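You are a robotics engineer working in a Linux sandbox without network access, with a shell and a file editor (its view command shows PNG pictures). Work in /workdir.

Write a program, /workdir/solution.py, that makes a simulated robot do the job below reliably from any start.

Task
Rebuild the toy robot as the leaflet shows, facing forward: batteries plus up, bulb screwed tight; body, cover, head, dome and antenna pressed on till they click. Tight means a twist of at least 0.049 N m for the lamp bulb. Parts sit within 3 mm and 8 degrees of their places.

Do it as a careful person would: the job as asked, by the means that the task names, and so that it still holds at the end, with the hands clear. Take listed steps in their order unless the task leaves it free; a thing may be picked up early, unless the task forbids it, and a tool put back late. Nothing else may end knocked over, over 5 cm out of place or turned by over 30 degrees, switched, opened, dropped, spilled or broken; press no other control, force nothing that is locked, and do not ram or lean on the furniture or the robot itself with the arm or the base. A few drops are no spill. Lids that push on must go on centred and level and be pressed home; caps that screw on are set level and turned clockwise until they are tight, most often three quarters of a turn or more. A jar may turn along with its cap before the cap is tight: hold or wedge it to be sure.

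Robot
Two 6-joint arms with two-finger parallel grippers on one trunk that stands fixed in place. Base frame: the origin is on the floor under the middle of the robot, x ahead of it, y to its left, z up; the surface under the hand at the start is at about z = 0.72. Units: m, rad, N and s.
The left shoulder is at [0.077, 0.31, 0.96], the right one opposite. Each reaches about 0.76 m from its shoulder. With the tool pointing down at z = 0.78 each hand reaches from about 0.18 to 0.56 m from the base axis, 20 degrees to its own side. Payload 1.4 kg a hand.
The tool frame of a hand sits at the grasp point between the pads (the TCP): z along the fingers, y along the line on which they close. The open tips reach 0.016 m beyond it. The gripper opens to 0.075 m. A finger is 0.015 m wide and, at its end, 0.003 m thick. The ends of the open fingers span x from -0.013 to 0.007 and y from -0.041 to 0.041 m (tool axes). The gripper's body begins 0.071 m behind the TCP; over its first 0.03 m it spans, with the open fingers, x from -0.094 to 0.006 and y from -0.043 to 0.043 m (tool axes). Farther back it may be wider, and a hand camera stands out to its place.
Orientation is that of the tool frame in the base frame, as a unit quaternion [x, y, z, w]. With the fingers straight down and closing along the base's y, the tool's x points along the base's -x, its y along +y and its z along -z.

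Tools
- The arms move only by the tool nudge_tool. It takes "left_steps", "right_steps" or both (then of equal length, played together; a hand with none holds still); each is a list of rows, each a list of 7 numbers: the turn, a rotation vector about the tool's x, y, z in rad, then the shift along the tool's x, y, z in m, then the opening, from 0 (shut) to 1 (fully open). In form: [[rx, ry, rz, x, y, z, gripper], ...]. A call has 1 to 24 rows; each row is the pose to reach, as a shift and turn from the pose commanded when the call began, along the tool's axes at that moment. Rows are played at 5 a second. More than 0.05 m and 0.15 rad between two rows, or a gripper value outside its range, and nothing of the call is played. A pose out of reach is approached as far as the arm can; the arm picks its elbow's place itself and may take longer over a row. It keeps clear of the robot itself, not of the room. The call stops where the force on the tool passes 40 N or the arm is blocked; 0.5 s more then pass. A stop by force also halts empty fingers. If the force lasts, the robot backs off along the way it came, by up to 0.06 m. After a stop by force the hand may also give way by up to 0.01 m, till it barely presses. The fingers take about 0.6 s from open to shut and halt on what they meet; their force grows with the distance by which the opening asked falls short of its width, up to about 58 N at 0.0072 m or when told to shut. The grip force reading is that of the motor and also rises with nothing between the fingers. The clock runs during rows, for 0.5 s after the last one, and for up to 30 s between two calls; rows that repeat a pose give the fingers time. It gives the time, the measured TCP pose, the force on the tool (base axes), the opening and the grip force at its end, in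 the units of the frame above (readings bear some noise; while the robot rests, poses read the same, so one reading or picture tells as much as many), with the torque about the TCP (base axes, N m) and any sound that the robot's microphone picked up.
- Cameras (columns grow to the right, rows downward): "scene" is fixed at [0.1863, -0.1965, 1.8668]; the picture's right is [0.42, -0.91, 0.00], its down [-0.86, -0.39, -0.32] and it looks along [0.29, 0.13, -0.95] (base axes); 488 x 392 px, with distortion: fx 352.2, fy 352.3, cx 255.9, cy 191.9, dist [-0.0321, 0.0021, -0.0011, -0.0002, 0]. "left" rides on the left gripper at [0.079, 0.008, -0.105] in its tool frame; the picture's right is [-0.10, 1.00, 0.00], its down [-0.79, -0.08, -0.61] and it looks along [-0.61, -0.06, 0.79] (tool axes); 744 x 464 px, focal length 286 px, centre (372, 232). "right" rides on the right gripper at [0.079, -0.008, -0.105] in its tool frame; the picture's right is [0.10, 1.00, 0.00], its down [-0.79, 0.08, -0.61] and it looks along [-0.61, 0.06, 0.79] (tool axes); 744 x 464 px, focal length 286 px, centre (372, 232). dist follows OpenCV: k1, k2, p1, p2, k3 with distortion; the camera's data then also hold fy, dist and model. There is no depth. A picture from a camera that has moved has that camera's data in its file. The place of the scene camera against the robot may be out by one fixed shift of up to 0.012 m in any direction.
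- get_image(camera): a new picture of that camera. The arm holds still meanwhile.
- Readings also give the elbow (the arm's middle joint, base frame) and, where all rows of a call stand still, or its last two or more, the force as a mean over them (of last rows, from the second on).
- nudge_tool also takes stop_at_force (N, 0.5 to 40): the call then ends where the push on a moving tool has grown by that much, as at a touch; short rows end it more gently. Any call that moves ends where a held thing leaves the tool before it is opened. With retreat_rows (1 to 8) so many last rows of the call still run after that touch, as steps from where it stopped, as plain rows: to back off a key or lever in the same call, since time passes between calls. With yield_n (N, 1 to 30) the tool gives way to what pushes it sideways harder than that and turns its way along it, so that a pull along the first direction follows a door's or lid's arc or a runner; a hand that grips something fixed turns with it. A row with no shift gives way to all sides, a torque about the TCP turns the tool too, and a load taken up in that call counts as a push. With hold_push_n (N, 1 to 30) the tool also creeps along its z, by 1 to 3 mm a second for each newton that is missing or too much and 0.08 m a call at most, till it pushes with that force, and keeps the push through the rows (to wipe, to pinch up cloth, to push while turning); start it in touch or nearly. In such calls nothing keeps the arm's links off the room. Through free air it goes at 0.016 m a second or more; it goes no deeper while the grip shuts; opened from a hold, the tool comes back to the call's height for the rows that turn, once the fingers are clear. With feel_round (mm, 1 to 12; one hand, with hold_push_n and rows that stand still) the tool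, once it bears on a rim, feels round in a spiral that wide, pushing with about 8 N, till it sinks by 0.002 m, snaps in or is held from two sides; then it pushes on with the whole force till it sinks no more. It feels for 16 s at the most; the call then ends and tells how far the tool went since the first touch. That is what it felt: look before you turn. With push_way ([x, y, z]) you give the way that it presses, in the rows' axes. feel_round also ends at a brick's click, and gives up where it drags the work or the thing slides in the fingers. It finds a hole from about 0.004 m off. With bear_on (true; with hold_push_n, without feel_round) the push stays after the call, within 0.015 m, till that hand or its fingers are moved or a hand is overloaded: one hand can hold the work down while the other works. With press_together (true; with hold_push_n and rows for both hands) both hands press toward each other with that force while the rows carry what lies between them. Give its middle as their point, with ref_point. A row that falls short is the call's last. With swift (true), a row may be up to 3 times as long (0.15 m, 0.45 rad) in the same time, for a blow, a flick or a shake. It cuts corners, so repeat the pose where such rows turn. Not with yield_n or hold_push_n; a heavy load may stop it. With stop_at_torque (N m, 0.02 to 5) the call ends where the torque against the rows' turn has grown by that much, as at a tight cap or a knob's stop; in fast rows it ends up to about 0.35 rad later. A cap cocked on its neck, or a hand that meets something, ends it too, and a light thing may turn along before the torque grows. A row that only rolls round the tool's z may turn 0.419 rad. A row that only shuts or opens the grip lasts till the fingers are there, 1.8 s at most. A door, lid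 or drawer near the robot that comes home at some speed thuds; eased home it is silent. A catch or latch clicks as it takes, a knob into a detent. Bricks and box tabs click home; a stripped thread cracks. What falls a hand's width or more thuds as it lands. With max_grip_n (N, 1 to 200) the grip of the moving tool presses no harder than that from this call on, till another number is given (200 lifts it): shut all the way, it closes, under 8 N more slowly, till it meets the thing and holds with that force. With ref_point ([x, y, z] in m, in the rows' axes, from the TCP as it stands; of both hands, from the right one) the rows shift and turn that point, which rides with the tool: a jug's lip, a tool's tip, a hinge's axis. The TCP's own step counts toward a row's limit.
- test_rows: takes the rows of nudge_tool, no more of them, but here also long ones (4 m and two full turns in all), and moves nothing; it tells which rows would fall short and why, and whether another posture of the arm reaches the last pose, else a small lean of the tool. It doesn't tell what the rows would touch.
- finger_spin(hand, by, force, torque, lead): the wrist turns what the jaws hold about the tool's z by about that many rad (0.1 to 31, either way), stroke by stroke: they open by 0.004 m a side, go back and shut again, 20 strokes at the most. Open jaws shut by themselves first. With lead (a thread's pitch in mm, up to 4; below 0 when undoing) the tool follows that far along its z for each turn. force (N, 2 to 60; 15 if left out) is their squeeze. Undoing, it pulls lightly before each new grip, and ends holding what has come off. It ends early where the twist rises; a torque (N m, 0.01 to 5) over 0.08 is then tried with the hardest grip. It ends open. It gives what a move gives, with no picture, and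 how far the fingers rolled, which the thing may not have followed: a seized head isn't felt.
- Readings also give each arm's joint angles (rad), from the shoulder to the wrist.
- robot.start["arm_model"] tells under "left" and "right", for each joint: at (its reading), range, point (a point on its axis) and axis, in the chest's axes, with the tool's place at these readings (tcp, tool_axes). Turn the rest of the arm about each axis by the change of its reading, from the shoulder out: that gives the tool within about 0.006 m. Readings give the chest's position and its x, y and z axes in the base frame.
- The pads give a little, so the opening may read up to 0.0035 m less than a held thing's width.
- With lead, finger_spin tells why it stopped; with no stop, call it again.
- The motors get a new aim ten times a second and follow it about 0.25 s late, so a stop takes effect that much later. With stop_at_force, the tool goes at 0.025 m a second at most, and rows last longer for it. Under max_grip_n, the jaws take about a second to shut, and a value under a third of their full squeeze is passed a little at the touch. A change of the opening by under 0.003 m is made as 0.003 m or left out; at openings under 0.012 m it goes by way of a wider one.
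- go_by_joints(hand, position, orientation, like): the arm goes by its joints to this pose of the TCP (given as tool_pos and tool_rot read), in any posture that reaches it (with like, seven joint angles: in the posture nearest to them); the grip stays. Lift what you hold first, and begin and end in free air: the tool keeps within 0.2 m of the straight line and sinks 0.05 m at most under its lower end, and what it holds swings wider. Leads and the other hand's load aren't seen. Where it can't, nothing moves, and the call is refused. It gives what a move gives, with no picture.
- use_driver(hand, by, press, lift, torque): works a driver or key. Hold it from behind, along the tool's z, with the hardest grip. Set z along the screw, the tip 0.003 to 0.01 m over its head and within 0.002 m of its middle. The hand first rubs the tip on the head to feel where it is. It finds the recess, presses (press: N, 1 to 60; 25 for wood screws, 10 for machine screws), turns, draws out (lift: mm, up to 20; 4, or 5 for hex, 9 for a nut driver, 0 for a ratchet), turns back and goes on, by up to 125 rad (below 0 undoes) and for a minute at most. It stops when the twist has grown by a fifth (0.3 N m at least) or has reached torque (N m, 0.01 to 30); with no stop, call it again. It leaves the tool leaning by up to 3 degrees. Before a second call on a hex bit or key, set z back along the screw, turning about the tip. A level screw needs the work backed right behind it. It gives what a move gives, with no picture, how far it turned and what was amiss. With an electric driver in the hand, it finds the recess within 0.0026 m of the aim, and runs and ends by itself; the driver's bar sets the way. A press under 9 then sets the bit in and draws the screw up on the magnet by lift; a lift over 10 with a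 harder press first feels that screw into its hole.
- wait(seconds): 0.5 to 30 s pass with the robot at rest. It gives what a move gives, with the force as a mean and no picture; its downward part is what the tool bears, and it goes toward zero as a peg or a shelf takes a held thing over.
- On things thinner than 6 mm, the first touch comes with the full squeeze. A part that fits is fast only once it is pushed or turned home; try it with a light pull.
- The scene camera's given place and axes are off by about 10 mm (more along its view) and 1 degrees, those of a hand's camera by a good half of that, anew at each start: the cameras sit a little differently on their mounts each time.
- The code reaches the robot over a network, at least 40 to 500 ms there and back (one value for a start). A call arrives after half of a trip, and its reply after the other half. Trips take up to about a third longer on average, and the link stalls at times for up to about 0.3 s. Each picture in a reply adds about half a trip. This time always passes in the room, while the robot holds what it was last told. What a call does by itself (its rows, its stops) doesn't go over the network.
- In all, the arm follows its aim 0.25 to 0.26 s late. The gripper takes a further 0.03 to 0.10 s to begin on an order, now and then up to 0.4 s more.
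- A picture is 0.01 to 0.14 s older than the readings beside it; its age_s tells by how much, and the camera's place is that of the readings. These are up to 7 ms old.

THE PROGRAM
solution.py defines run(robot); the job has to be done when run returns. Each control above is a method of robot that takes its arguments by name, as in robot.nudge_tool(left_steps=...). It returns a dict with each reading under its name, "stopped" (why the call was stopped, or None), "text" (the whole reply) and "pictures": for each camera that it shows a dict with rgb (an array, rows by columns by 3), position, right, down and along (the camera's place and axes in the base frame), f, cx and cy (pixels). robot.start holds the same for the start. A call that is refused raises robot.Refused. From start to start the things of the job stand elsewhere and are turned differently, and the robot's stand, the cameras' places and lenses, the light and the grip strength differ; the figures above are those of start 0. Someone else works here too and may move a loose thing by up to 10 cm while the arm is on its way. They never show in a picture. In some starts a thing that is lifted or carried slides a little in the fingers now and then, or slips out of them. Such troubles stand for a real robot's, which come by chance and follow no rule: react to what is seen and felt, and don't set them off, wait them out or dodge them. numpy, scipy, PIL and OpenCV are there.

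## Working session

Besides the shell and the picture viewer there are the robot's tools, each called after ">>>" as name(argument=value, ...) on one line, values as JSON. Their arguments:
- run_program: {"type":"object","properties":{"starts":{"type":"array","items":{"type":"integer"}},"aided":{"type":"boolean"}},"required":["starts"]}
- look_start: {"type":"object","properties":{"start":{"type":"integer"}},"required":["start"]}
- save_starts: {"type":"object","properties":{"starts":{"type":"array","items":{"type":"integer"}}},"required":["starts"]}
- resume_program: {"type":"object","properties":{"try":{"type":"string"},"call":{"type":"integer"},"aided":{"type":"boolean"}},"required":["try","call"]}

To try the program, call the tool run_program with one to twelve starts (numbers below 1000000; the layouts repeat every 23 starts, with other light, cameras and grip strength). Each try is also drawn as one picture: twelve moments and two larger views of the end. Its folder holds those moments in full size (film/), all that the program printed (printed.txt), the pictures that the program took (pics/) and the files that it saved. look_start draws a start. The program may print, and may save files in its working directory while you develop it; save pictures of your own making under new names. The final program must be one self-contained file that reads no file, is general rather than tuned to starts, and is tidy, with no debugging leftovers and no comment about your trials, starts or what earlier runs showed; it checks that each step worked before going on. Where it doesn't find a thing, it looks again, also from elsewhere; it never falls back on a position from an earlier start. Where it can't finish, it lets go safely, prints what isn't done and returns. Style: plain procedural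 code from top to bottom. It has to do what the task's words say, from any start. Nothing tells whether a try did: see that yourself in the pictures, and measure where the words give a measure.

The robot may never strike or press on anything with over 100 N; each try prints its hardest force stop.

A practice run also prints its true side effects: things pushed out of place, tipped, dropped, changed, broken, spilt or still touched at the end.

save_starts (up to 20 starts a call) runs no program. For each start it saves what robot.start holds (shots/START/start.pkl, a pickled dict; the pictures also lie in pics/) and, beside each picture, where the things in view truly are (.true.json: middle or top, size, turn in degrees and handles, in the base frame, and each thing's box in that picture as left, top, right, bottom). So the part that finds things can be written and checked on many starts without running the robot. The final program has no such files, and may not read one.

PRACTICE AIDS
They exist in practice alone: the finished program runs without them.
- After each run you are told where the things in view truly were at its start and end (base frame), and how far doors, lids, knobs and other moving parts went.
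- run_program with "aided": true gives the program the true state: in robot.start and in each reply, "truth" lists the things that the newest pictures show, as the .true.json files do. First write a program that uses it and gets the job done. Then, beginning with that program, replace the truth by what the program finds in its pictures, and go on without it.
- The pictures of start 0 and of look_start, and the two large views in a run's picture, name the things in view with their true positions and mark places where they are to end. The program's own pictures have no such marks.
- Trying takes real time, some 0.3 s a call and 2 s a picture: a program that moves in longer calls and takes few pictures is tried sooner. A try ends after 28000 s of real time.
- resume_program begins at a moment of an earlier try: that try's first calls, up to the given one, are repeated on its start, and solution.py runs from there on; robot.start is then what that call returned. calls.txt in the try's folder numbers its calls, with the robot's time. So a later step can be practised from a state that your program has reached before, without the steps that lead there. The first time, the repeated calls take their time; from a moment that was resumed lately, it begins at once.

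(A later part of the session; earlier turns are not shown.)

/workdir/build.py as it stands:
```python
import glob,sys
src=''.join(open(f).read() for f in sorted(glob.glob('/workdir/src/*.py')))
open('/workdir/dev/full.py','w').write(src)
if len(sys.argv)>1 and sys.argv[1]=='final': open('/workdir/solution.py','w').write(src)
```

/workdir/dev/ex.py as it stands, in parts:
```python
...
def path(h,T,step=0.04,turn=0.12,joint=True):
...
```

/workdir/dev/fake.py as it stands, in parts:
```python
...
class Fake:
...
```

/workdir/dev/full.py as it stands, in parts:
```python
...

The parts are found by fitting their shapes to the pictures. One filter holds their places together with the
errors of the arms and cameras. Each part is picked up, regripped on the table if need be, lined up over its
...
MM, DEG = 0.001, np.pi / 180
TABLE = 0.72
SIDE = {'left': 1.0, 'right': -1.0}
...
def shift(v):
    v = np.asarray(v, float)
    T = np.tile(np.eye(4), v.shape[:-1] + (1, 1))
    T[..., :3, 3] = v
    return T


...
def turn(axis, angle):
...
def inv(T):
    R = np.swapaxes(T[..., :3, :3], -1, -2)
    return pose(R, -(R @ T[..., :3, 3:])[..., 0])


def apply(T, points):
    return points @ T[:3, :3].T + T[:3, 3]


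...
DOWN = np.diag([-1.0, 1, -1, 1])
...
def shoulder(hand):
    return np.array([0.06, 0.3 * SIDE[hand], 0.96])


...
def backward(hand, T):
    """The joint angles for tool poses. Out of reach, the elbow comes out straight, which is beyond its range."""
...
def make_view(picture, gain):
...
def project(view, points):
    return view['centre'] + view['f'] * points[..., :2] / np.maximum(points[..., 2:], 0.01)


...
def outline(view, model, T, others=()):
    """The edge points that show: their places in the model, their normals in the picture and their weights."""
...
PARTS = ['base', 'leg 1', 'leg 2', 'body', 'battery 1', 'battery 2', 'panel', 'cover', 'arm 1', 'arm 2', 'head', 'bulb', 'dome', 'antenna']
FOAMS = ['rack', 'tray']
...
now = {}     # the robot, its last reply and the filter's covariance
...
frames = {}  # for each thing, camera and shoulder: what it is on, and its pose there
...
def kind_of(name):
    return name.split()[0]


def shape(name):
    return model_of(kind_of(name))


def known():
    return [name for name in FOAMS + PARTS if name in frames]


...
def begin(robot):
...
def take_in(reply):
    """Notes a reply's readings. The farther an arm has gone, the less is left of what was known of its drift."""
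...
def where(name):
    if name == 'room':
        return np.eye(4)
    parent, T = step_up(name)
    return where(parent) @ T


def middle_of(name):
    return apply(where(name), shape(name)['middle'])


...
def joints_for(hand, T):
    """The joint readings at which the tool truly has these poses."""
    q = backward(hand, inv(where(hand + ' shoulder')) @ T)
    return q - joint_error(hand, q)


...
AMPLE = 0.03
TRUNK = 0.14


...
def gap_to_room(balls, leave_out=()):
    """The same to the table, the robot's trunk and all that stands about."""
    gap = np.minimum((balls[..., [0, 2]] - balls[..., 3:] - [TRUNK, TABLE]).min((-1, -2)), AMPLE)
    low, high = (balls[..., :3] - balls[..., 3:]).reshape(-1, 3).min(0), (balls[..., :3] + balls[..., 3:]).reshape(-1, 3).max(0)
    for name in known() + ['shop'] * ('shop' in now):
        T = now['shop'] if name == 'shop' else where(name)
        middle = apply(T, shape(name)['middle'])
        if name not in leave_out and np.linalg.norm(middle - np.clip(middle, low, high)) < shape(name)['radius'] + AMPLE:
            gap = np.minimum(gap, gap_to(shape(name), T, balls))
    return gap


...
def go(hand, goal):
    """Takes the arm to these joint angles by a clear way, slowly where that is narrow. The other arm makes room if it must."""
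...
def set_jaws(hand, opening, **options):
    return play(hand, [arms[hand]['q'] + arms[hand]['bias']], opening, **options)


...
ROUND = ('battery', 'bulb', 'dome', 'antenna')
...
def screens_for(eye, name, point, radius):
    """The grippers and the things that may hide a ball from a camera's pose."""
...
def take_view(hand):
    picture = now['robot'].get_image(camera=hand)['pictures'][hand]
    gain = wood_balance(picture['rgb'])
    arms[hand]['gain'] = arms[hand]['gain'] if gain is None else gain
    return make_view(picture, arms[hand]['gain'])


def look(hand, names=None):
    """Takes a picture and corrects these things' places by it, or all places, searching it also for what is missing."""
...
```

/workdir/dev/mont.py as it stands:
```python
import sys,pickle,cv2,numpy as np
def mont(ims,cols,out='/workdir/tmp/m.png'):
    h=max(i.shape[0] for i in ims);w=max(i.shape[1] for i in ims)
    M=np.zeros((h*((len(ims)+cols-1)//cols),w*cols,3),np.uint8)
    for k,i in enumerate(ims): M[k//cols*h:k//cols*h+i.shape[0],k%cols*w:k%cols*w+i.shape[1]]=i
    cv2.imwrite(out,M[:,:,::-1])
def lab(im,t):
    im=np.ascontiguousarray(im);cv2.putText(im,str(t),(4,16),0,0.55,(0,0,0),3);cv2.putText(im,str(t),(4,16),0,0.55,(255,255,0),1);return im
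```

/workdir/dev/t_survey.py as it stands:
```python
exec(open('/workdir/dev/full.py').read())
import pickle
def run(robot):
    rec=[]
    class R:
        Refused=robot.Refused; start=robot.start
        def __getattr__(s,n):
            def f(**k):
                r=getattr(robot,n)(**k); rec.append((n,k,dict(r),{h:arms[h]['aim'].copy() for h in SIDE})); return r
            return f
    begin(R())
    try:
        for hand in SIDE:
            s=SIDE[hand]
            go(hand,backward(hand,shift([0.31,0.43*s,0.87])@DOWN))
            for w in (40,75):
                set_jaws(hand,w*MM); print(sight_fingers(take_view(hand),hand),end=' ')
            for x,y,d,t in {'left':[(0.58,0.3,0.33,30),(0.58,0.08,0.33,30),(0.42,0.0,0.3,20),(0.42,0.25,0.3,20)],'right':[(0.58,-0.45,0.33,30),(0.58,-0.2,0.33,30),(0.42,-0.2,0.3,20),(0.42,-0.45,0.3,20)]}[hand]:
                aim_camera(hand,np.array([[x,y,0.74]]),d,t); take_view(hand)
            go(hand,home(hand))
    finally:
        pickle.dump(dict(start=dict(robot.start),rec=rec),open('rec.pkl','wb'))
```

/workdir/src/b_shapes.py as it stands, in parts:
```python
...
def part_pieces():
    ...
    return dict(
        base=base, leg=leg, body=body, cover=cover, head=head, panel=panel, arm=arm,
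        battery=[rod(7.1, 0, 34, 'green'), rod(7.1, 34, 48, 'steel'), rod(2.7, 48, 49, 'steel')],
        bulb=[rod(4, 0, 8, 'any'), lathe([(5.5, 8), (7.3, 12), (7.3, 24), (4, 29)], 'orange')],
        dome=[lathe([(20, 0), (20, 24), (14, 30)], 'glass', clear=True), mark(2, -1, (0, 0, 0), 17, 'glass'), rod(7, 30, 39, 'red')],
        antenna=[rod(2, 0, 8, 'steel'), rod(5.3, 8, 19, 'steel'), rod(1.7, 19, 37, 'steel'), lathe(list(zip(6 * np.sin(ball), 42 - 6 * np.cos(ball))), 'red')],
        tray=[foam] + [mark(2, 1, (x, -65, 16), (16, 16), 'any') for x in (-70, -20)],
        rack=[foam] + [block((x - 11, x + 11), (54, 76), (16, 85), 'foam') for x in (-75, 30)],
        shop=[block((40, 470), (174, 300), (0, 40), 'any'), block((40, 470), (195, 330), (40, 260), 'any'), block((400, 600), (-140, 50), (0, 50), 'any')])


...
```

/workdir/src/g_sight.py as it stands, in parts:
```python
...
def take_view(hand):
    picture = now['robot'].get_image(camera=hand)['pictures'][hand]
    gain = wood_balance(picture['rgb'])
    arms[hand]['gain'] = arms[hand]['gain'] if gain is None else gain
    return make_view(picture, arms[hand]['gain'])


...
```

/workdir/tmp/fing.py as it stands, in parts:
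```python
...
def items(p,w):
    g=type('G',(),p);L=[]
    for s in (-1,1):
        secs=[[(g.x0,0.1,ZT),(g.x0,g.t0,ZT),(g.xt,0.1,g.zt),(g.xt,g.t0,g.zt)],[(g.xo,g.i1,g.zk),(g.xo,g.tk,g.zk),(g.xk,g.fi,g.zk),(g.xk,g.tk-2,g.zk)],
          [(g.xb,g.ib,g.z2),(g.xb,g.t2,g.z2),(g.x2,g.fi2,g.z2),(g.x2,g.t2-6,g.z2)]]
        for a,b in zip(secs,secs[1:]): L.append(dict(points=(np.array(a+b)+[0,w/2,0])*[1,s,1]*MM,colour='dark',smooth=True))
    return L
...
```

```bash
cd /workdir; python - <<'E'
s=open('src/e_room.py').read()
s=s.replace("""    gap = np.minimum((balls[..., [0, 2]] - balls[..., 3:] - [TRUNK, TABLE]).min((-1, -2)), AMPLE)
""","""    x, z = balls[..., 0] - balls[..., 3], balls[..., 2] - balls[..., 3]
    gap = np.minimum(np.minimum(z - TABLE, np.maximum(x - TRUNK[0], z - TRUNK[1])).min(-1), AMPLE)
""").replace("TRUNK = 0.14\n","TRUNK = (0.14, 1.03)  # how far forward and up the robot's own stand and shoulders go\n")
open('src/e_room.py','w').write(s)
E
sed -i "s#^exec(open('/workdir/dev/full.py').read())#exec(compile(open('/workdir/dev/full.py').read(),'/workdir/dev/full.py','exec'))#" dev/t_survey.py
python build.py; wc src/*; cd tmp; export OMP_NUM_THREADS=1; time python - <<'E'
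import sys; sys.path.insert(0,'../dev')
exec(open('../dev/t_survey.py').read())
from fake import Fake
run(Fake(globals(),0))
E
```

```text
  174   948  6195 src/a_geometry.py
  177  1567 10760 src/b_shapes.py
  202  1569 11411 src/c_vision.py
  164   825  6155 src/d_world.py
  128   894  6714 src/e_room.py
  118   751  5765 src/f_motion.py
  264  2048 14936 src/g_sight.py
 1227  8602 61936 total
left [0.231 0.439 0.975] [ 0.61 -0.06 -0.79] [ 0.42  0.27  1.96  0.91 -0.    0.42] 12
False left [0.231 0.439 0.975] [ 0.61 -0.06 -0.79] [ 0.42  0.27  1.96  0.91 -0.    0.42] 13
True left [0.421 0.257 1.026] [ 0.6   0.45 -0.66] [ 0.16  0.42  1.54  0.82  0.16 -0.96] 29
left [0.415 0.08  1.026] [ 0.7   0.28 -0.66] [-0.29  0.55  1.34  0.86  0.09 -1.14] 40
left [ 0.317 -0.     1.022] [ 0.65  0.15 -0.74] [-0.6   0.62  1.24  1.13  0.03 -1.07] 49
left [0.347 0.177 1.022] [ 0.57  0.36 -0.74] [-0.2   0.53  1.37  1.25 -0.14 -0.71] 60
right [ 0.232 -0.438  0.976] [ 0.61  0.06 -0.79] [-0.42  0.27  1.96  0.91  0.   -0.42] 87
False right [ 0.232 -0.438  0.976] [ 0.61  0.06 -0.79] [-0.42  0.27  1.96  0.91  0.   -0.42] 88
True right [ 0.437 -0.533  1.026] [ 0.47  0.59 -0.66] [-0.29  0.44  1.49  0.84 -0.12 -1.43] 104
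right [ 0.537 -0.359  1.026] [-0.09  0.75 -0.66] [ 0.08  0.45  1.47  0.93 -0.25 -1.83] 118
right [ 0.471 -0.289  1.022] [-0.34  0.59 -0.73] [ 0.31  0.41  1.54  1.22 -0.09 -1.68] 126
right [ 0.42  -0.553  1.022] [ 0.    0.68 -0.73] [-0.35  0.47  1.45  1.26 -0.09 -1.83] 139
real	0m1.501s
user	0m1.272s
sys	0m0.239s
```

```bash
cd /workdir; cat >> src/g_sight.py <<'E'


def calibrate_camera(hand):
    """Shows the camera its own fingers, at two openings, against the bare table."""
    for place in ([0.31, 0.43, 0.87], [0.29, 0.33, 0.87], [0.33, 0.5, 0.87]):
        go(hand, backward(hand, shift(np.multiply(place, [1, SIDE[hand], 1])) @ DOWN))
        seen = []
        for opening in (75, 30):
            set_jaws(hand, opening * MM)
            seen.append(sight_fingers(take_view(hand), hand))
        set_jaws(hand, 75 * MM)
        if all(seen):
            return
    raise RuntimeError(f'the {hand} camera does not show its fingers')


def lookouts(hand, swings):
    """Joint angles from which a camera sees the middle, the far and the near part of the table, at these swings of the arm."""
    poses = []
    for out, height, lean in ((0.45, 0.90, 18), (0.53, 0.89, 32), (0.33, 0.91, 6)):
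        poses += [shift(shoulder(hand) * [1, 1, 0]) @ turn(2, swing * DEG) @ shift([out, 0, height]) @ turn(1, -lean * DEG) @ DOWN for swing in swings]
        swings = swings[::-1]
    return joints_for(hand, np.array(poses))
E
python - <<'E'
s=open('dev/t_survey.py').read()
a=s.index("            s=SIDE[hand]"); b=s.index("            go(hand,home")
s=s[:a]+"""            calibrate_camera(hand)
            for q in lookouts(hand,{'left':[0,-24],'right':[-15,12]}[hand]): go(hand,q); take_view(hand)
"""+s[b:]
open('dev/t_survey.py','w').write(s)
E
python build.py; cd tmp; export OMP_NUM_THREADS=1; time python - <<'E'
import sys; sys.path.insert(0,'../dev')
exec(open('../dev/t_survey.py').read())
from fake import Fake
sight_fingers=lambda *a:True
run(Fake(globals(),0))
E
cp ../dev/t_survey.py ../solution.py
```

```text
left [0.231 0.439 0.975] [ 0.61 -0.06 -0.79] [ 0.42  0.27  1.96  0.91 -0.    0.42] 12
left [0.231 0.439 0.975] [ 0.61 -0.06 -0.79] [ 0.42  0.27  1.96  0.91 -0.    0.42] 13
left [0.403 0.309 0.976] [ 0.82 -0.06 -0.56] [ 0.    0.6   1.36  0.87 -0.   -0.  ] 27
left [0.377 0.169 0.976] [ 0.73 -0.39 -0.56] [-0.42  0.6   1.36  0.87 -0.   -0.  ] 37
left [0.436 0.142 0.937] [ 0.83 -0.44 -0.35] [-0.42  0.71  1.28  0.6  -0.   -0.  ] 45
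left [0.468 0.309 0.937] [ 0.94 -0.06 -0.35] [ 0.    0.71  1.28  0.6  -0.   -0.  ] 58
left [0.301 0.309 1.006] [ 0.69 -0.06 -0.72] [-0.    0.32  1.72  1.   -0.   -0.  ] 70
left [0.283 0.21  1.006] [ 0.6  -0.34 -0.72] [-0.42  0.32  1.72  1.   -0.   -0.  ] 80
right [ 0.232 -0.438  0.976] [ 0.61  0.06 -0.79] [-0.42  0.27  1.96  0.91  0.   -0.42] 107
right [ 0.232 -0.438  0.976] [ 0.61  0.06 -0.79] [-0.42  0.27  1.96  0.91  0.   -0.42] 108
right [ 0.389 -0.397  0.976] [ 0.81 -0.16 -0.56] [-0.26  0.6   1.36  0.87  0.    0.  ] 121
right [ 0.397 -0.237  0.976] [ 0.79  0.23 -0.56] [0.21 0.6  1.36 0.87 0.   0.  ] 132
right [ 0.46  -0.223  0.938] [ 0.9   0.25 -0.35] [0.21 0.71 1.28 0.6  0.   0.  ] 140
right [ 0.452 -0.413  0.938] [ 0.92 -0.19 -0.35] [-0.26  0.71  1.28  0.6   0.    0.  ] 152
right [ 0.291 -0.37   1.007] [ 0.68 -0.12 -0.72] [-0.26  0.32  1.72  1.    0.    0.  ] 164
right [ 0.297 -0.258  1.007] [ 0.66  0.2  -0.72] [0.21 0.32 1.72 1.   0.   0.  ] 175
real	0m1.030s
user	0m0.848s
sys	0m0.180s
```

>>> run_program(starts=[23,24,25,27,29,31,32,33,35,39,43,44], aided=true)

```text
start 23: the program ran to its end; ended at 54 s after 38 calls; force stops 0; side effects: none; picture: runs/010_start23/film.png
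truly, at the start (base frame, m): track base middle [0.627, -0.037, 0.767], turned -81.0 degrees; robot leg middle [0.532, 0.169, 0.761], turned -13.0 degrees; robot leg middle [0.51, 0.219, 0.761], turned 64.0 degrees; battery middle [0.491, 0.327, 0.744], turned -100.0 degrees; battery middle [0.572, 0.328, 0.744], turned -39.0 degrees; dial panel middle [0.49, 0.138, 0.754], turned -90.0 degrees; robot arm middle [0.62, -0.165, 0.779], turned -90.0 degrees; robot arm middle [0.62, -0.27, 0.779], turned -90.0 degrees; robot body middle [0.671, 0.119, 0.758], turned 119.0 degrees; shoulder cover middle [0.552, -0.2, 0.751], turned -90.0 degrees; robot head middle [0.55, -0.3, 0.757], turned 0.0 degrees; lamp bulb middle [0.486, -0.34, 0.727], turned -1.0 degrees; lamp dome middle [0.487, -0.18, 0.755], turned -90.0 degrees; antenna middle [0.502, -0.397, 0.726], turned -25.0 degrees; red price sign middle [0.29, -0.75, 0.737], turned -90.0 degrees; green size sign middle [0.37, -0.75, 0.737], turned -90.0 degrees
truly, at the end (base frame, m): track base middle [0.627, -0.037, 0.767], turned -81.0 degrees; robot leg middle [0.532, 0.169, 0.761], turned -13.0 degrees; robot leg middle [0.51, 0.219, 0.761], turned 64.0 degrees; battery middle [0.491, 0.327, 0.744], turned -100.0 degrees; battery middle [0.572, 0.328, 0.744], turned -39.0 degrees; dial panel middle [0.49, 0.138, 0.754], turned -90.0 degrees; robot arm middle [0.62, -0.165, 0.779], turned -90.0 degrees; robot arm middle [0.62, -0.27, 0.779], turned -90.0 degrees; robot body middle [0.671, 0.119, 0.758], turned 119.0 degrees; shoulder cover middle [0.552, -0.2, 0.751], turned -90.0 degrees; robot head middle [0.55, -0.3, 0.757], turned 0.0 degrees; lamp bulb middle [0.486, -0.34, 0.727], turned -1.0 degrees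; lamp dome middle [0.487, -0.18, 0.755], turned -90.0 degrees; antenna middle [0.502, -0.397, 0.726], turned -25.0 degrees; foam block middle [0.555, -0.23, 0.762], turned -90.0 degrees; blue t-shirt middle [0.563, -0.621, 0.752], its own corners (two of the hem, then the upper outer ends) [[0.484, -0.625, 0.721], [0.556, -0.617, 0.721], [0.612, -0.719, 0.721], [0.508, -0.544, 0.721]], the middle of its top edge [0.647, -0.643, 0.725], 21% lying open

start 24: the program ran to its end; ended at 63 s after 38 calls; force stops 0; side effects: none; picture: runs/010_start24/film.png
truly, at the start (base frame, m): track base middle [0.556, -0.174, 0.767], turned -77.0 degrees; robot leg middle [0.662, 0.185, 0.733], turned 2.0 degrees; robot leg middle [0.536, 0.103, 0.761], turned 175.0 degrees; battery middle [0.49, 0.11, 0.748], turned -90.0 degrees; battery middle [0.513, 0.17, 0.744], turned 71.0 degrees; dial panel middle [0.49, -0.012, 0.754], turned -90.0 degrees; robot arm middle [0.62, -0.315, 0.779], turned -90.0 degrees; robot arm middle [0.62, -0.42, 0.779], turned -90.0 degrees; robot body middle [0.586, -0.025, 0.762], turned -103.0 degrees; shoulder cover middle [0.552, -0.35, 0.751], turned -90.0 degrees; robot head middle [0.691, -0.497, 0.742], turned -92.0 degrees; lamp bulb middle [0.514, -0.55, 0.727], turned 37.0 degrees; lamp dome middle [0.368, -0.298, 0.739], turned 109.0 degrees; antenna middle [0.454, -0.474, 0.726], turned -180.0 degrees; foam block middle [0.555, -0.38, 0.762], turned -90.0 degrees
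truly, at the end (base frame, m): track base middle [0.556, -0.174, 0.767], turned -77.0 degrees; robot leg middle [0.662, 0.185, 0.733], turned 2.0 degrees; robot leg middle [0.536, 0.103, 0.761], turned 175.0 degrees; battery middle [0.49, 0.11, 0.748], turned -90.0 degrees; battery middle [0.513, 0.17, 0.744], turned 71.0 degrees; dial panel middle [0.49, -0.012, 0.754], turned -90.0 degrees; robot arm middle [0.62, -0.315, 0.779], turned -90.0 degrees; robot arm middle [0.62, -0.42, 0.779], turned -90.0 degrees; robot body middle [0.586, -0.025, 0.762], turned -103.0 degrees; shoulder cover middle [0.552, -0.35, 0.751], turned -90.0 degrees; robot head middle [0.691, -0.497, 0.742], turned -92.0 degrees; lamp bulb middle [0.514, -0.55, 0.727], turned 37.0 degrees; lamp dome middle [0.368, -0.298, 0.739], turned 109.0 degrees; antenna middle [0.454, -0.474, 0.726], turned -180.0 degrees; foam block middle [0.555, -0.38, 0.762], turned -90.0 degrees

start 25: the program ran to its end; ended at 64 s after 38 calls; force stops 0; side effects: none; picture: runs/010_start25/film.png
truly, at the start (base frame, m): track base middle [0.535, -0.078, 0.767], turned 58.0 degrees; robot leg middle [0.552, 0.124, 0.761], turned -117.0 degrees; robot leg middle [0.547, 0.262, 0.745], turned -66.0 degrees; battery middle [0.49, 0.21, 0.748], turned -90.0 degrees; battery middle [0.49, 0.16, 0.748], turned -90.0 degrees; dial panel middle [0.49, 0.088, 0.754], turned -90.0 degrees; robot arm middle [0.62, -0.215, 0.779], turned -90.0 degrees; robot arm middle [0.62, -0.32, 0.779], turned -90.0 degrees; robot body middle [0.605, 0.045, 0.762], turned 175.0 degrees; shoulder cover middle [0.552, -0.25, 0.751], turned -90.0 degrees; robot head middle [0.557, -0.398, 0.752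], turned 96.0 degrees; lamp bulb middle [0.487, -0.44, 0.727], turned -143.0 degrees; lamp dome middle [0.481, -0.2, 0.755], turned -80.0 degrees; antenna middle [0.466, -0.399, 0.726], turned 19.0 degrees; foam block middle [0.555, -0.28, 0.762], turned -90.0 degrees; foam block middle [0.555, 0.14, 0.728], turned -90.0 degrees
truly, at the end (base frame, m): track base middle [0.467, -0.063, 0.767], turned 59.0 degrees; robot leg middle [0.552, 0.124, 0.761], turned -117.0 degrees; robot leg middle [0.547, 0.262, 0.745], turned -66.0 degrees; battery middle [0.49, 0.21, 0.748], turned -90.0 degrees; battery middle [0.49, 0.16, 0.748], turned -90.0 degrees; dial panel middle [0.49, 0.088, 0.754], turned -90.0 degrees; robot arm middle [0.62, -0.215, 0.779], turned -90.0 degrees; robot arm middle [0.62, -0.32, 0.779], turned -90.0 degrees; robot body middle [0.605, 0.045, 0.762], turned 175.0 degrees; shoulder cover middle [0.552, -0.25, 0.751], turned -90.0 degrees; robot head middle [0.557, -0.398, 0.752], turned 96.0 degrees; lamp bulb middle [0.487, -0.44, 0.727], turned -143.0 degrees; lamp dome middle [0.481, -0.2, 0.755], turned -80.0 degrees; antenna middle [0.466, -0.399, 0.726], turned 19.0 degrees; foam block middle [0.555, -0.28, 0.762], turned -90.0 degrees; foam block middle [0.555, 0.14, 0.728], turned -90.0 degrees

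start 27: the program ran to its end; ended at 68 s after 38 calls; force stops 0; side effects: none; picture: runs/010_start27/film.png
truly, at the start (base frame, m): track base middle [0.639, -0.194, 0.767], turned 95.0 degrees; robot leg middle [0.648, 0.198, 0.745], turned -58.0 degrees; robot leg middle [0.486, 0.096, 0.761], turned -121.0 degrees; battery middle [0.543, 0.172, 0.744], turned 136.0 degrees; battery middle [0.493, 0.149, 0.744], turned 45.0 degrees; dial panel middle [0.472, -0.019, 0.754], turned -94.0 degrees; robot arm middle [0.62, -0.315, 0.779], turned -90.0 degrees; robot arm middle [0.62, -0.42, 0.779], turned -90.0 degrees; robot body middle [0.624, -0.022, 0.762], turned 70.0 degrees; shoulder cover middle [0.552, -0.35, 0.751], turned -90.0 degrees; robot head middle [0.537, -0.532, 0.741], turned -92.0 degrees; lamp bulb middle [0.484, -0.528, 0.727], turned 120.0 degrees; lamp dome middle [0.487, -0.33, 0.755], turned -90.0 degrees; antenna middle [0.447, -0.405, 0.726], turned 77.0 degrees
truly, at the end (base frame, m): track base middle [0.639, -0.194, 0.767], turned 95.0 degrees; robot leg middle [0.648, 0.198, 0.745], turned -58.0 degrees; robot leg middle [0.486, 0.096, 0.761], turned -121.0 degrees; battery middle [0.543, 0.172, 0.744], turned 136.0 degrees; battery middle [0.493, 0.149, 0.744], turned 45.0 degrees; dial panel middle [0.472, -0.019, 0.754], turned -94.0 degrees; robot arm middle [0.62, -0.315, 0.779], turned -90.0 degrees; robot arm middle [0.62, -0.42, 0.779], turned -90.0 degrees; robot body middle [0.624, -0.022, 0.762], turned 70.0 degrees; shoulder cover middle [0.552, -0.35, 0.751], turned -90.0 degrees; robot head middle [0.537, -0.532, 0.741], turned -92.0 degrees; lamp bulb middle [0.484, -0.528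, 0.727], turned 120.0 degrees; lamp dome middle [0.487, -0.33, 0.755], turned -90.0 degrees; antenna middle [0.447, -0.405, 0.726], turned 77.0 degrees; foam block middle [0.555, -0.38, 0.762], turned -90.0 degrees

start 29: the program ran to its end; ended at 64 s after 38 calls; force stops 0; side effects: none; picture: runs/010_start29/film.png
truly, at the start (base frame, m): track base middle [0.596, -0.171, 0.767], turned -56.0 degrees; robot leg middle [0.506, 0.206, 0.745], turned 140.0 degrees; robot leg middle [0.52, 0.084, 0.761], turned 8.0 degrees; battery middle [0.42, 0.182, 0.744], turned -78.0 degrees; battery middle [0.445, 0.058, 0.748], turned -90.0 degrees; dial panel middle [0.445, -0.014, 0.754], turned -90.0 degrees; robot arm middle [0.57, -0.315, 0.779], turned -90.0 degrees; robot arm middle [0.57, -0.42, 0.779], turned -90.0 degrees; robot body middle [0.504, -0.022, 0.762], turned 110.0 degrees; shoulder cover middle [0.502, -0.35, 0.751], turned -90.0 degrees; robot head middle [0.536, -0.504, 0.751], turned -146.0 degrees; lamp bulb middle [0.43, -0.512, 0.727], turned 86.0 degrees; lamp dome middle [0.317, -0.315, 0.74], turned 56.0 degrees; antenna middle [0.343, -0.373, 0.726], turned 68.0 degrees; foam block middle [0.505, -0.38, 0.762], turned -90.0 degrees
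truly, at the end (base frame, m): track base middle [0.596, -0.171, 0.767], turned -56.0 degrees; robot leg middle [0.506, 0.206, 0.745], turned 140.0 degrees; robot leg middle [0.52, 0.084, 0.761], turned 8.0 degrees; battery middle [0.42, 0.182, 0.744], turned -78.0 degrees; battery middle [0.445, 0.058, 0.748], turned -90.0 degrees; dial panel middle [0.445, -0.014, 0.754], turned -90.0 degrees; robot arm middle [0.57, -0.315, 0.779], turned -90.0 degrees; robot arm middle [0.57, -0.42, 0.779], turned -90.0 degrees; robot body middle [0.504, -0.022, 0.762], turned 110.0 degrees; shoulder cover middle [0.502, -0.35, 0.751], turned -90.0 degrees; robot head middle [0.536, -0.504, 0.751], turned -146.0 degrees; lamp bulb middle [0.43, -0.512, 0.727], turned 86.0 degrees; lamp dome middle [0.317, -0.315, 0.74], turned 56.0 degrees; antenna middle [0.343, -0.373, 0.726], turned 68.0 degrees; foam block middle [0.505, -0.38, 0.762], turned -90.0 degrees

start 31: the program ran to its end; ended at 57 s after 38 calls; force stops 0; side effects: none; picture: runs/010_start31/film.png
truly, at the start (base frame, m): track base middle [0.487, -0.072, 0.767], turned 46.0 degrees; robot leg middle [0.575, 0.307, 0.745], turned 40.0 degrees; robot leg middle [0.456, 0.269, 0.745], turned 109.0 degrees; battery middle [0.455, 0.212, 0.748], turned -93.0 degrees; battery middle [0.452, 0.162, 0.748], turned -93.0 degrees; dial panel middle [0.449, 0.09, 0.754], turned -93.0 degrees; robot arm middle [0.57, -0.215, 0.779], turned -90.0 degrees; robot body middle [0.601, 0.093, 0.762], turned -95.0 degrees; shoulder cover middle [0.502, -0.25, 0.751], turned -90.0 degrees; robot head middle [0.496, -0.425, 0.741], turned 122.0 degrees; lamp bulb middle [0.613, -0.291, 0.727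], turned 131.0 degrees; lamp dome middle [0.328, -0.213, 0.739], turned -51.0 degrees; antenna middle [0.401, -0.287, 0.726], turned 81.0 degrees; foam block middle [0.505, -0.28, 0.762], turned -90.0 degrees; foam block middle [0.516, 0.139, 0.728], turned -93.0 degrees
truly, at the end (base frame, m): track base middle [0.487, -0.072, 0.767], turned 46.0 degrees; robot leg middle [0.575, 0.307, 0.745], turned 40.0 degrees; robot leg middle [0.456, 0.269, 0.745], turned 109.0 degrees; battery middle [0.455, 0.212, 0.748], turned -93.0 degrees; battery middle [0.452, 0.162, 0.748], turned -93.0 degrees; dial panel middle [0.449, 0.09, 0.754], turned -93.0 degrees; robot arm middle [0.57, -0.215, 0.779], turned -90.0 degrees; robot arm middle [0.57, -0.32, 0.779], turned -90.0 degrees; robot body middle [0.601, 0.093, 0.762], turned -95.0 degrees; shoulder cover middle [0.502, -0.25, 0.751], turned -90.0 degrees; robot head middle [0.496, -0.425, 0.741], turned 122.0 degrees; lamp bulb middle [0.613, -0.291, 0.727], turned 131.0 degrees; lamp dome middle [0.328, -0.213, 0.739], turned -51.0 degrees; antenna middle [0.401, -0.287, 0.726], turned 81.0 degrees; foam block middle [0.505, -0.28, 0.762], turned -90.0 degrees; blue t-shirt middle [0.513, -0.671, 0.752], its own corners (two of the hem, then the upper outer ends) [[0.434, -0.675, 0.721], [0.506, -0.667, 0.721], [0.562, -0.769, 0.721], [0.458, -0.594, 0.721]], the middle of its top edge [0.597, -0.693, 0.725], 21% lying open

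start 32: the program ran to its end; ended at 55 s after 38 calls; force stops 0; side effects: none; picture: runs/010_start32/film.png
truly, at the start (base frame, m): track base middle [0.49, -0.121, 0.767], turned -60.0 degrees; robot leg middle [0.604, 0.186, 0.761], turned -65.0 degrees; robot leg middle [0.506, 0.233, 0.735], turned -173.0 degrees; battery middle [0.45, 0.151, 0.748], turned -87.0 degrees; battery middle [0.458, 0.224, 0.744], turned -60.0 degrees; dial panel middle [0.457, 0.029, 0.754], turned -87.0 degrees; robot arm middle [0.57, -0.265, 0.779], turned -90.0 degrees; robot arm middle [0.57, -0.37, 0.779], turned -90.0 degrees; robot body middle [0.517, 0.033, 0.762], turned -75.0 degrees; shoulder cover middle [0.502, -0.3, 0.751], turned -90.0 degrees; robot head middle [0.502, -0.448, 0.752], turned 109.0 degrees; lamp bulb middle [0.437, -0.355, 0.742], turned -90.0 degrees; lamp dome middle [0.356, -0.238, 0.739], turned -164.0 degrees; antenna middle [0.503, -0.514, 0.726], turned 71.0 degrees; foam block middle [0.519, 0.085, 0.728], turned -87.0 degrees; red price sign middle [0.24, -0.85, 0.737], turned -90.0 degrees
truly, at the end (base frame, m): track base middle [0.49, -0.121, 0.767], turned -60.0 degrees; robot leg middle [0.604, 0.186, 0.761], turned -65.0 degrees; robot leg middle [0.506, 0.233, 0.735], turned -173.0 degrees; battery middle [0.45, 0.151, 0.748], turned -87.0 degrees; battery middle [0.458, 0.224, 0.744], turned -60.0 degrees; dial panel middle [0.457, 0.029, 0.754], turned -87.0 degrees; robot arm middle [0.57, -0.265, 0.779], turned -90.0 degrees; robot arm middle [0.57, -0.37, 0.779], turned -90.0 degrees; robot body middle [0.517, 0.033, 0.762], turned -75.0 degrees; shoulder cover middle [0.502, -0.3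, 0.751], turned -90.0 degrees; robot head middle [0.502, -0.448, 0.752], turned 109.0 degrees; lamp bulb middle [0.437, -0.355, 0.742], turned -90.0 degrees; lamp dome middle [0.356, -0.238, 0.739], turned -164.0 degrees; antenna middle [0.503, -0.514, 0.726], turned 71.0 degrees; foam block middle [0.505, -0.33, 0.762], turned -90.0 degrees; blue t-shirt middle [0.513, -0.721, 0.752], its own corners (two of the hem, then the upper outer ends) [[0.434, -0.725, 0.721], [0.506, -0.717, 0.721], [0.562, -0.819, 0.721], [0.458, -0.644, 0.721]], the middle of its top edge [0.597, -0.743, 0.725], 21% lying open

start 33: the program ran to its end; ended at 54 s after 38 calls; force stops 0; side effects: none; picture: runs/010_start33/film.png
truly, at the start (base frame, m): track base middle [0.517, -0.091, 0.767], turned -99.0 degrees; robot leg middle [0.643, 0.233, 0.761], turned -170.0 degrees; robot leg middle [0.554, 0.159, 0.761], turned -107.0 degrees; battery middle [0.484, 0.265, 0.744], turned 72.0 degrees; battery middle [0.528, 0.248, 0.744], turned -49.0 degrees; dial panel middle [0.49, 0.088, 0.754], turned -90.0 degrees; robot arm middle [0.62, -0.215, 0.779], turned -90.0 degrees; robot arm middle [0.62, -0.32, 0.779], turned -90.0 degrees; robot body middle [0.601, 0.049, 0.762], turned 139.0 degrees; shoulder cover middle [0.552, -0.25, 0.751], turned -90.0 degrees; robot head middle [0.57, -0.419, 0.741], turned 135.0 degrees; lamp bulb middle [0.487, -0.305, 0.742], turned -90.0 degrees; lamp dome middle [0.388, -0.21, 0.739], turned 42.0 degrees; antenna middle [0.456, -0.433, 0.726], turned 87.0 degrees; foam block middle [0.555, -0.28, 0.762], turned -90.0 degrees
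truly, at the end (base frame, m): track base middle [0.517, -0.091, 0.767], turned -99.0 degrees; robot leg middle [0.643, 0.233, 0.761], turned -170.0 degrees; robot leg middle [0.554, 0.159, 0.761], turned -107.0 degrees; battery middle [0.484, 0.265, 0.744], turned 72.0 degrees; battery middle [0.528, 0.248, 0.744], turned -49.0 degrees; dial panel middle [0.49, 0.088, 0.754], turned -90.0 degrees; robot arm middle [0.62, -0.215, 0.779], turned -90.0 degrees; robot arm middle [0.62, -0.32, 0.779], turned -90.0 degrees; robot body middle [0.601, 0.049, 0.762], turned 139.0 degrees; shoulder cover middle [0.552, -0.25, 0.751], turned -90.0 degrees; robot head middle [0.57, -0.419, 0.741], turned 135.0 degrees; lamp bulb middle [0.487, -0.305, 0.742], turned -90.0 degrees; lamp dome middle [0.388, -0.21, 0.739], turned 42.0 degrees; antenna middle [0.456, -0.433, 0.726], turned 87.0 degrees; foam block middle [0.555, -0.28, 0.762], turned -90.0 degrees; foam block middle [0.555, 0.14, 0.728], turned -90.0 degrees

start 35: the program ran to its end; ended at 60 s after 38 calls; force stops 0; side effects: none; picture: runs/010_start35/film.png
truly, at the start (base frame, m): track base middle [0.535, -0.017, 0.767], turned -26.0 degrees; robot leg middle [0.419, 0.222, 0.733], turned -112.0 degrees; robot leg middle [0.502, 0.184, 0.761], turned -3.0 degrees; battery middle [0.512, 0.315, 0.744], turned -54.0 degrees; battery middle [0.542, 0.295, 0.744], turned -98.0 degrees; dial panel middle [0.62, 0.115, 0.754], turned -3.0 degrees; robot arm middle [0.62, -0.165, 0.779], turned -90.0 degrees; robot arm middle [0.62, -0.27, 0.779], turned -90.0 degrees; robot body middle [0.625, 0.292, 0.758], turned -5.0 degrees; shoulder cover middle [0.552, -0.2, 0.751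], turned -90.0 degrees; robot head middle [0.557, -0.376, 0.741], turned 112.0 degrees; lamp bulb middle [0.452, -0.244, 0.727], turned 159.0 degrees; lamp dome middle [0.479, -0.146, 0.755], turned -88.0 degrees; antenna middle [0.479, -0.424, 0.726], turned 35.0 degrees; red price sign middle [0.29, -0.75, 0.737], turned -90.0 degrees; green size sign middle [0.37, -0.75, 0.737], turned -90.0 degrees
truly, at the end (base frame, m): track base middle [0.535, -0.017, 0.767], turned -26.0 degrees; robot leg middle [0.419, 0.222, 0.733], turned -112.0 degrees; robot leg middle [0.502, 0.184, 0.761], turned -3.0 degrees; battery middle [0.512, 0.315, 0.744], turned -54.0 degrees; battery middle [0.542, 0.295, 0.744], turned -98.0 degrees; dial panel middle [0.62, 0.115, 0.754], turned -3.0 degrees; robot arm middle [0.62, -0.165, 0.779], turned -90.0 degrees; robot arm middle [0.62, -0.27, 0.779], turned -90.0 degrees; robot body middle [0.625, 0.292, 0.758], turned -5.0 degrees; shoulder cover middle [0.552, -0.2, 0.751], turned -90.0 degrees; robot head middle [0.557, -0.376, 0.741], turned 112.0 degrees; lamp bulb middle [0.452, -0.244, 0.727], turned 159.0 degrees; lamp dome middle [0.479, -0.146, 0.755], turned -88.0 degrees; antenna middle [0.479, -0.424, 0.726], turned 35.0 degrees; foam block middle [0.555, -0.23, 0.762], turned -90.0 degrees; blue t-shirt middle [0.563, -0.621, 0.752], its own corners (two of the hem, then the upper outer ends) [[0.484, -0.625, 0.721], [0.556, -0.617, 0.721], [0.612, -0.719, 0.721], [0.508, -0.544, 0.721]], the middle of its top edge [0.647, -0.643, 0.725], 21% lying open

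start 39: the program ran to its end; ended at 54 s after 38 calls; force stops 0; side effects: none; picture: runs/010_start39/film.png
truly, at the start (base frame, m): track base middle [0.588, -0.073, 0.767], turned -4.0 degrees; robot leg middle [0.705, 0.142, 0.735], turned -123.0 degrees; robot leg middle [0.481, 0.186, 0.761], turned -174.0 degrees; battery middle [0.563, 0.25, 0.744], turned 50.0 degrees; battery middle [0.499, 0.263, 0.744], turned 111.0 degrees; dial panel middle [0.49, 0.088, 0.754], turned -90.0 degrees; robot arm middle [0.62, -0.215, 0.779], turned -90.0 degrees; robot arm middle [0.62, -0.32, 0.779], turned -90.0 degrees; robot body middle [0.569, 0.085, 0.762], turned -129.0 degrees; shoulder cover middle [0.552, -0.25, 0.751], turned -90.0 degrees; robot head middle [0.573, -0.41, 0.749], turned 103.0 degrees; lamp bulb middle [0.49, -0.397, 0.727], turned 72.0 degrees; lamp dome middle [0.367, -0.224, 0.739], turned 91.0 degrees; antenna middle [0.492, -0.474, 0.726], turned -122.0 degrees; foam block middle [0.555, -0.28, 0.762], turned -90.0 degrees; foam block middle [0.555, 0.14, 0.728], turned -90.0 degrees
truly, at the end (base frame, m): track base middle [0.588, -0.073, 0.767], turned -4.0 degrees; robot leg middle [0.705, 0.142, 0.735], turned -123.0 degrees; robot leg middle [0.481, 0.186, 0.761], turned -174.0 degrees; battery middle [0.563, 0.25, 0.744], turned 50.0 degrees; battery middle [0.499, 0.263, 0.744], turned 111.0 degrees; dial panel middle [0.49, 0.088, 0.754], turned -90.0 degrees; robot arm middle [0.62, -0.215, 0.779], turned -90.0 degrees; robot arm middle [0.62, -0.32, 0.779], turned -90.0 degrees; robot body middle [0.569, 0.085, 0.762], turned -129.0 degrees; shoulder cover middle [0.552, -0.25, 0.751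], turned -90.0 degrees; robot head middle [0.573, -0.41, 0.749], turned 103.0 degrees; lamp bulb middle [0.49, -0.397, 0.727], turned 72.0 degrees; lamp dome middle [0.367, -0.224, 0.739], turned 91.0 degrees; antenna middle [0.492, -0.474, 0.726], turned -122.0 degrees; foam block middle [0.555, -0.28, 0.762], turned -90.0 degrees; blue t-shirt middle [0.563, -0.671, 0.752], its own corners (two of the hem, then the upper outer ends) [[0.484, -0.675, 0.721], [0.556, -0.667, 0.721], [0.612, -0.769, 0.721], [0.508, -0.594, 0.721]], the middle of its top edge [0.647, -0.693, 0.725], 21% lying open

start 43: the program ran to its end; ended at 56 s after 38 calls; force stops 0; side effects: none; picture: runs/010_start43/film.png
truly, at the start (base frame, m): track base middle [0.609, -0.073, 0.767], turned -64.0 degrees; robot leg middle [0.577, 0.284, 0.745], turned -87.0 degrees; robot leg middle [0.472, 0.29, 0.733], turned 18.0 degrees; battery middle [0.49, 0.21, 0.748], turned -90.0 degrees; battery middle [0.49, 0.16, 0.748], turned -90.0 degrees; dial panel middle [0.49, 0.088, 0.754], turned -90.0 degrees; robot arm middle [0.62, -0.215, 0.779], turned -90.0 degrees; robot arm middle [0.62, -0.32, 0.779], turned -90.0 degrees; robot body middle [0.667, 0.084, 0.759], turned -68.0 degrees; shoulder cover middle [0.552, -0.25, 0.751], turned -90.0 degrees; robot head middle [0.52, -0.414, 0.741], turned -85.0 degrees; lamp bulb middle [0.487, -0.305, 0.742], turned -90.0 degrees; lamp dome middle [0.47, -0.074, 0.74], turned -130.0 degrees; antenna middle [0.447, -0.332, 0.726], turned 81.0 degrees; red price sign middle [0.29, -0.8, 0.737], turned -90.0 degrees; green size sign middle [0.37, -0.8, 0.737], turned -90.0 degrees
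truly, at the end (base frame, m): track base middle [0.609, -0.073, 0.767], turned -64.0 degrees; robot leg middle [0.577, 0.284, 0.745], turned -87.0 degrees; robot leg middle [0.472, 0.29, 0.733], turned 18.0 degrees; battery middle [0.49, 0.21, 0.748], turned -90.0 degrees; battery middle [0.49, 0.16, 0.748], turned -90.0 degrees; dial panel middle [0.49, 0.088, 0.754], turned -90.0 degrees; robot arm middle [0.62, -0.215, 0.779], turned -90.0 degrees; robot arm middle [0.62, -0.32, 0.779], turned -90.0 degrees; robot body middle [0.667, 0.084, 0.759], turned -68.0 degrees; shoulder cover middle [0.552, -0.25, 0.751], turned -90.0 degrees; robot head middle [0.52, -0.414, 0.741], turned -85.0 degrees; lamp bulb middle [0.487, -0.305, 0.742], turned -90.0 degrees; lamp dome middle [0.47, -0.074, 0.74], turned -130.0 degrees; antenna middle [0.447, -0.332, 0.726], turned 81.0 degrees; foam block middle [0.555, -0.28, 0.762], turned -90.0 degrees; foam block middle [0.555, 0.14, 0.728], turned -90.0 degrees

start 44: the program ran to its end; ended at 59 s after 38 calls; force stops 0; side effects: none; picture: runs/010_start44/film.png
truly, at the start (base frame, m): track base middle [0.551, -0.028, 0.767], turned 3.0 degrees; robot leg middle [0.566, 0.353, 0.745], turned -47.0 degrees; robot leg middle [0.571, 0.207, 0.761], turned 178.0 degrees; battery middle [0.488, 0.248, 0.748], turned -96.0 degrees; battery middle [0.52, 0.308, 0.744], turned -105.0 degrees; dial panel middle [0.475, 0.126, 0.754], turned -96.0 degrees; robot arm middle [0.62, -0.165, 0.779], turned -90.0 degrees; robot arm middle [0.62, -0.27, 0.779], turned -90.0 degrees; robot body middle [0.539, 0.126, 0.762], turned -114.0 degrees; shoulder cover middle [0.552, -0.2, 0.751], turned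 -90.0 degrees; robot head middle [0.647, -0.361, 0.749], turned 36.0 degrees; lamp bulb middle [0.483, -0.347, 0.727], turned 32.0 degrees; lamp dome middle [0.37, -0.192, 0.739], turned 115.0 degrees; antenna middle [0.668, -0.275, 0.726], turned 94.0 degrees; red price sign middle [0.29, -0.75, 0.737], turned -90.0 degrees; green size sign middle [0.37, -0.75, 0.737], turned -90.0 degrees
truly, at the end (base frame, m): track base middle [0.551, -0.028, 0.767], turned 3.0 degrees; robot leg middle [0.566, 0.353, 0.745], turned -47.0 degrees; robot leg middle [0.571, 0.207, 0.761], turned 178.0 degrees; battery middle [0.488, 0.248, 0.748], turned -96.0 degrees; battery middle [0.52, 0.308, 0.744], turned -105.0 degrees; dial panel middle [0.475, 0.126, 0.754], turned -96.0 degrees; robot arm middle [0.62, -0.165, 0.779], turned -90.0 degrees; robot arm middle [0.62, -0.27, 0.779], turned -90.0 degrees; robot body middle [0.539, 0.126, 0.762], turned -114.0 degrees; shoulder cover middle [0.552, -0.2, 0.751], turned -90.0 degrees; robot head middle [0.647, -0.361, 0.749], turned 36.0 degrees; lamp bulb middle [0.483, -0.347, 0.727], turned 32.0 degrees; lamp dome middle [0.37, -0.192, 0.739], turned 115.0 degrees; antenna middle [0.668, -0.275, 0.726], turned 94.0 degrees; foam block middle [0.555, -0.23, 0.762], turned -90.0 degrees; blue t-shirt middle [0.563, -0.621, 0.752], its own corners (two of the hem, then the upper outer ends) [[0.484, -0.625, 0.721], [0.556, -0.617, 0.721], [0.612, -0.719, 0.721], [0.508, -0.544, 0.721]], the middle of its top edge [0.647, -0.643, 0.725], 21% lying open
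```

```bash
cd /workdir; sed -i "s/block((400, 600), (-140, 50), (0, 50), 'any')/block((315, 480), (-80, 100), (0, 55), 'any')/" src/b_shapes.py
cat > dev/tools.py <<'E'
"""dev helpers; exec'd after full.py"""
import pickle,time,sys,os
sys.path.insert(0,'/workdir/dev')
from mont import mont,lab
np.set_printoptions(precision=2,suppress=True,linewidth=190)
TN={'track base':'base','robot leg':'leg','robot body':'body','robot head':'head','battery':'battery','lamp bulb':'bulb','lamp dome':'dome','antenna':'antenna','dial panel':'panel','shoulder cover':'cover','robot arm':'arm'}
def truth_list(truth):
    out=[]
    for t in truth or []:
        k=TN.get(t['name']) or (('rack' if t['centre'][2]>0.745 else 'tray') if t['name']=='foam block' else None)
        if k: out.append((k,np.array(t['centre']),t['yaw'],t.get('tilt',0)))
    return out
def yaw_tilt(T): return np.degrees(np.arctan2(T[1,0],T[0,0])),np.degrees(np.arccos(np.clip(T[2,2],-1,1)))
def overlay(rgb,view,hand,names=None,zoom=1):
    im=cv2.resize(rgb,None,fx=zoom,fy=zoom,interpolation=cv2.INTER_CUBIC); eye=where(hand+' camera')
    for n in names or known():
        if n not in frames: continue
        T=inv(eye)@where(n); m=shape(n)
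        if apply(T,m['middle'])[2]<0.03: continue
        for p in project(view,apply(T,outline(view,m,T,screens_for(eye,n,middle_of(n),m['radius']))[0])):
            cv2.circle(im,tuple(np.round(((p+.5)*zoom-.5)*8).astype(int).tolist()),4,(255,0,255) if frames[n]['misses'] else (0,255,255),-1,cv2.LINE_AA,3)
    return np.ascontiguousarray(im[::-1,::-1])
def compare(truth):
    pairs=[];bad=[]
    for n in FOAMS+PARTS:
        c=[t for t in truth if t[0]==kind_of(n)]
        if n not in frames: bad.append(n+':MISSING'); continue
        if c: pairs.append((n,min(c,key=lambda t:np.linalg.norm(t[1]-middle_of(n)))))
    if not pairs: return bad,0
    d=np.array([middle_of(n)-t[1] for n,t in pairs]); P=np.array([t[1] for n,t in pairs])
    good=np.linalg.norm(d-np.median(d,0),axis=1)<0.012
    A=np.zeros((len(d),2,3));A[:,0,0]=A[:,1,1]=1;A[:,0,2]=-P[:,1];A[:,1,2]=P[:,0]-0.5
    x=np.linalg.lstsq(A[good].reshape(-1,3),d[good,:2].ravel(),rcond=None)[0]; d[:,:2]-=A@x
    for (n,t),e in zip(pairs,d):
        y,tl=yaw_tilt(where(n));k=kind_of(n)
        dy=(y-t[2]+180)%360-180
        if k=='leg': dy=(dy+90)%180-90
        if k in ROUND or t[3]>45: dy=0
        dt=tl-t[3]
        if k=='leg' and tl>135: dt-=180
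        if np.linalg.norm(e)>0.003 or abs(dy)>4 or abs(dt)>5 or frames[n]['misses']: bad.append(f"{n}:{np.round(e*1e3).astype(int).tolist()} y{dy:.0f} t{dt:.0f} m{frames[n]['misses']}")
    return bad,np.median(np.linalg.norm(d,axis=1))*1e3
E
cat > dev/replay.py <<'E'
exec(compile(open('/workdir/dev/full.py').read(),'/workdir/dev/full.py','exec'));exec(open('/workdir/dev/tools.py').read())
def replay(start,verbose=False,show=None):
    D=pickle.load(open(f'/workdir/runs/010_start{start}/rec.pkl','rb'))
    class R: pass
    r=R();r.start=D['start'];begin(r);now.pop('shop',None);cnt={'left':0,'right':0};ims=[];truth={}
    t0=time.process_time();fing=[]
    for n,k,rep,aim in D['rec']:
        if n!='get_image': take_in(rep);continue
        h=k['camera'];r.get_image=lambda camera:rep;cnt[h]+=1
        for t in truth_list(rep['truth']): truth[t[0],tuple(np.round(t[1],2)) if t[0] in('leg','arm','battery') else 0]=t
        if cnt[h]<=2: fing.append(sight_fingers(take_view(h),h));continue
        before=set(known());sc=look(h)
        if verbose: print(h,cnt[h],{k:round(float(v),2) for k,v in sc.items() if v},'NEW',set(known())-before)
        if show is not None: ims.append(lab(overlay(rep['pictures'][h]['rgb'],make_view(rep['pictures'][h],1),h)[130:],f'{h}{cnt[h]}'))
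    print(start,all(fing),'cpu %.0f'%(time.process_time()-t0),*compare(list(truth.values())),flush=True)
    if show is not None: mont([ims[i] for i in show],2)
if __name__=='__main__':
    for s in sys.argv[1:] or (23,24,25,27,29,31,32,33,35,39,43,44): replay(s)
E
python build.py; export OMP_NUM_THREADS=1; cd dev; python - <<'E'
from replay import *
replay(23,True,[0,1,2,6,7,10])
E
```

```text
left 3 {} NEW {'base', 'body', 'tray', 'battery 1', 'leg 2', 'panel', 'leg 1'}
left 4 {'tray': 0.69, 'base': 0.77, 'leg 1': 0.86, 'leg 2': 0.84, 'body': 0.86, 'battery 1': 0.73, 'panel': 0.74} NEW {'rack', 'cover', 'head'}
left 5 {'rack': 0.75, 'base': 0.79, 'body': 0.86, 'cover': 0.7, 'head': 0.72} NEW {'dome', 'arm 1'}
left 6 {'tray': 0.78, 'body': 0.81} NEW set()
left 7 {'rack': 0.75, 'tray': 0.69, 'base': 0.74, 'leg 1': 0.88, 'leg 2': 0.86, 'battery 1': 0.69, 'panel': 0.63, 'cover': 0.72, 'arm 1': 0.71} NEW {'battery 2'}
left 8 {'rack': 0.84, 'tray': 0.76, 'base': 0.74, 'leg 1': 0.82, 'leg 2': 0.73, 'body': 0.85, 'battery 1': 0.68, 'battery 2': 0.74, 'panel': 0.71, 'head': 0.62, 'dome': 0.58} NEW set()
right 3 {'rack': 0.74, 'cover': 0.78, 'arm 1': 0.77, 'head': 0.67, 'dome': 0.67} NEW {'bulb', 'arm 2', 'antenna'}
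right 4 {'rack': 0.82, 'tray': 0.74, 'base': 0.8, 'leg 1': 0.82, 'leg 2': 0.81, 'body': 0.85, 'battery 1': 0.69, 'panel': 0.65, 'cover': 0.83, 'arm 1': 0.83, 'arm 2': 0.79, 'head': 0.74, 'dome': 0.68} NEW set()
right 5 {'rack': 0.84, 'tray': 0.8, 'base': 0.81, 'body': 0.87, 'cover': 0.84, 'arm 1': 0.83, 'arm 2': 0.81} NEW set()
right 6 {'rack': 0.84, 'arm 2': 0.75, 'head': 0.56} NEW set()
right 7 {'rack': 0.9, 'base': 0.81, 'body': 0.81, 'cover': 0.81, 'arm 1': 0.82, 'head': 0.86, 'bulb': 0.73, 'dome': 0.66, 'antenna': 0.69} NEW set()
right 8 {'rack': 0.9, 'tray': 0.86, 'base': 0.79, 'leg 1': 0.8, 'leg 2': 0.77, 'battery 1': 0.63, 'battery 2': 0.71, 'panel': 0.61, 'cover': 0.8, 'arm 1': 0.85, 'bulb': 0.79, 'dome': 0.67, 'antenna': 0.68} NEW set()
23 True cpu 11 ['tray:[5, 1, -3] y-89 t2 m0', 'battery 2:[-2, -4, 1] y0 t0 m0', 'panel:[0, 1, -3] y1 t2 m0', 'cover:[1, 1, 0] y-180 t0 m0', 'head:[0, 1, -1] y-180 t180 m0'] 1.5109087757342516
```

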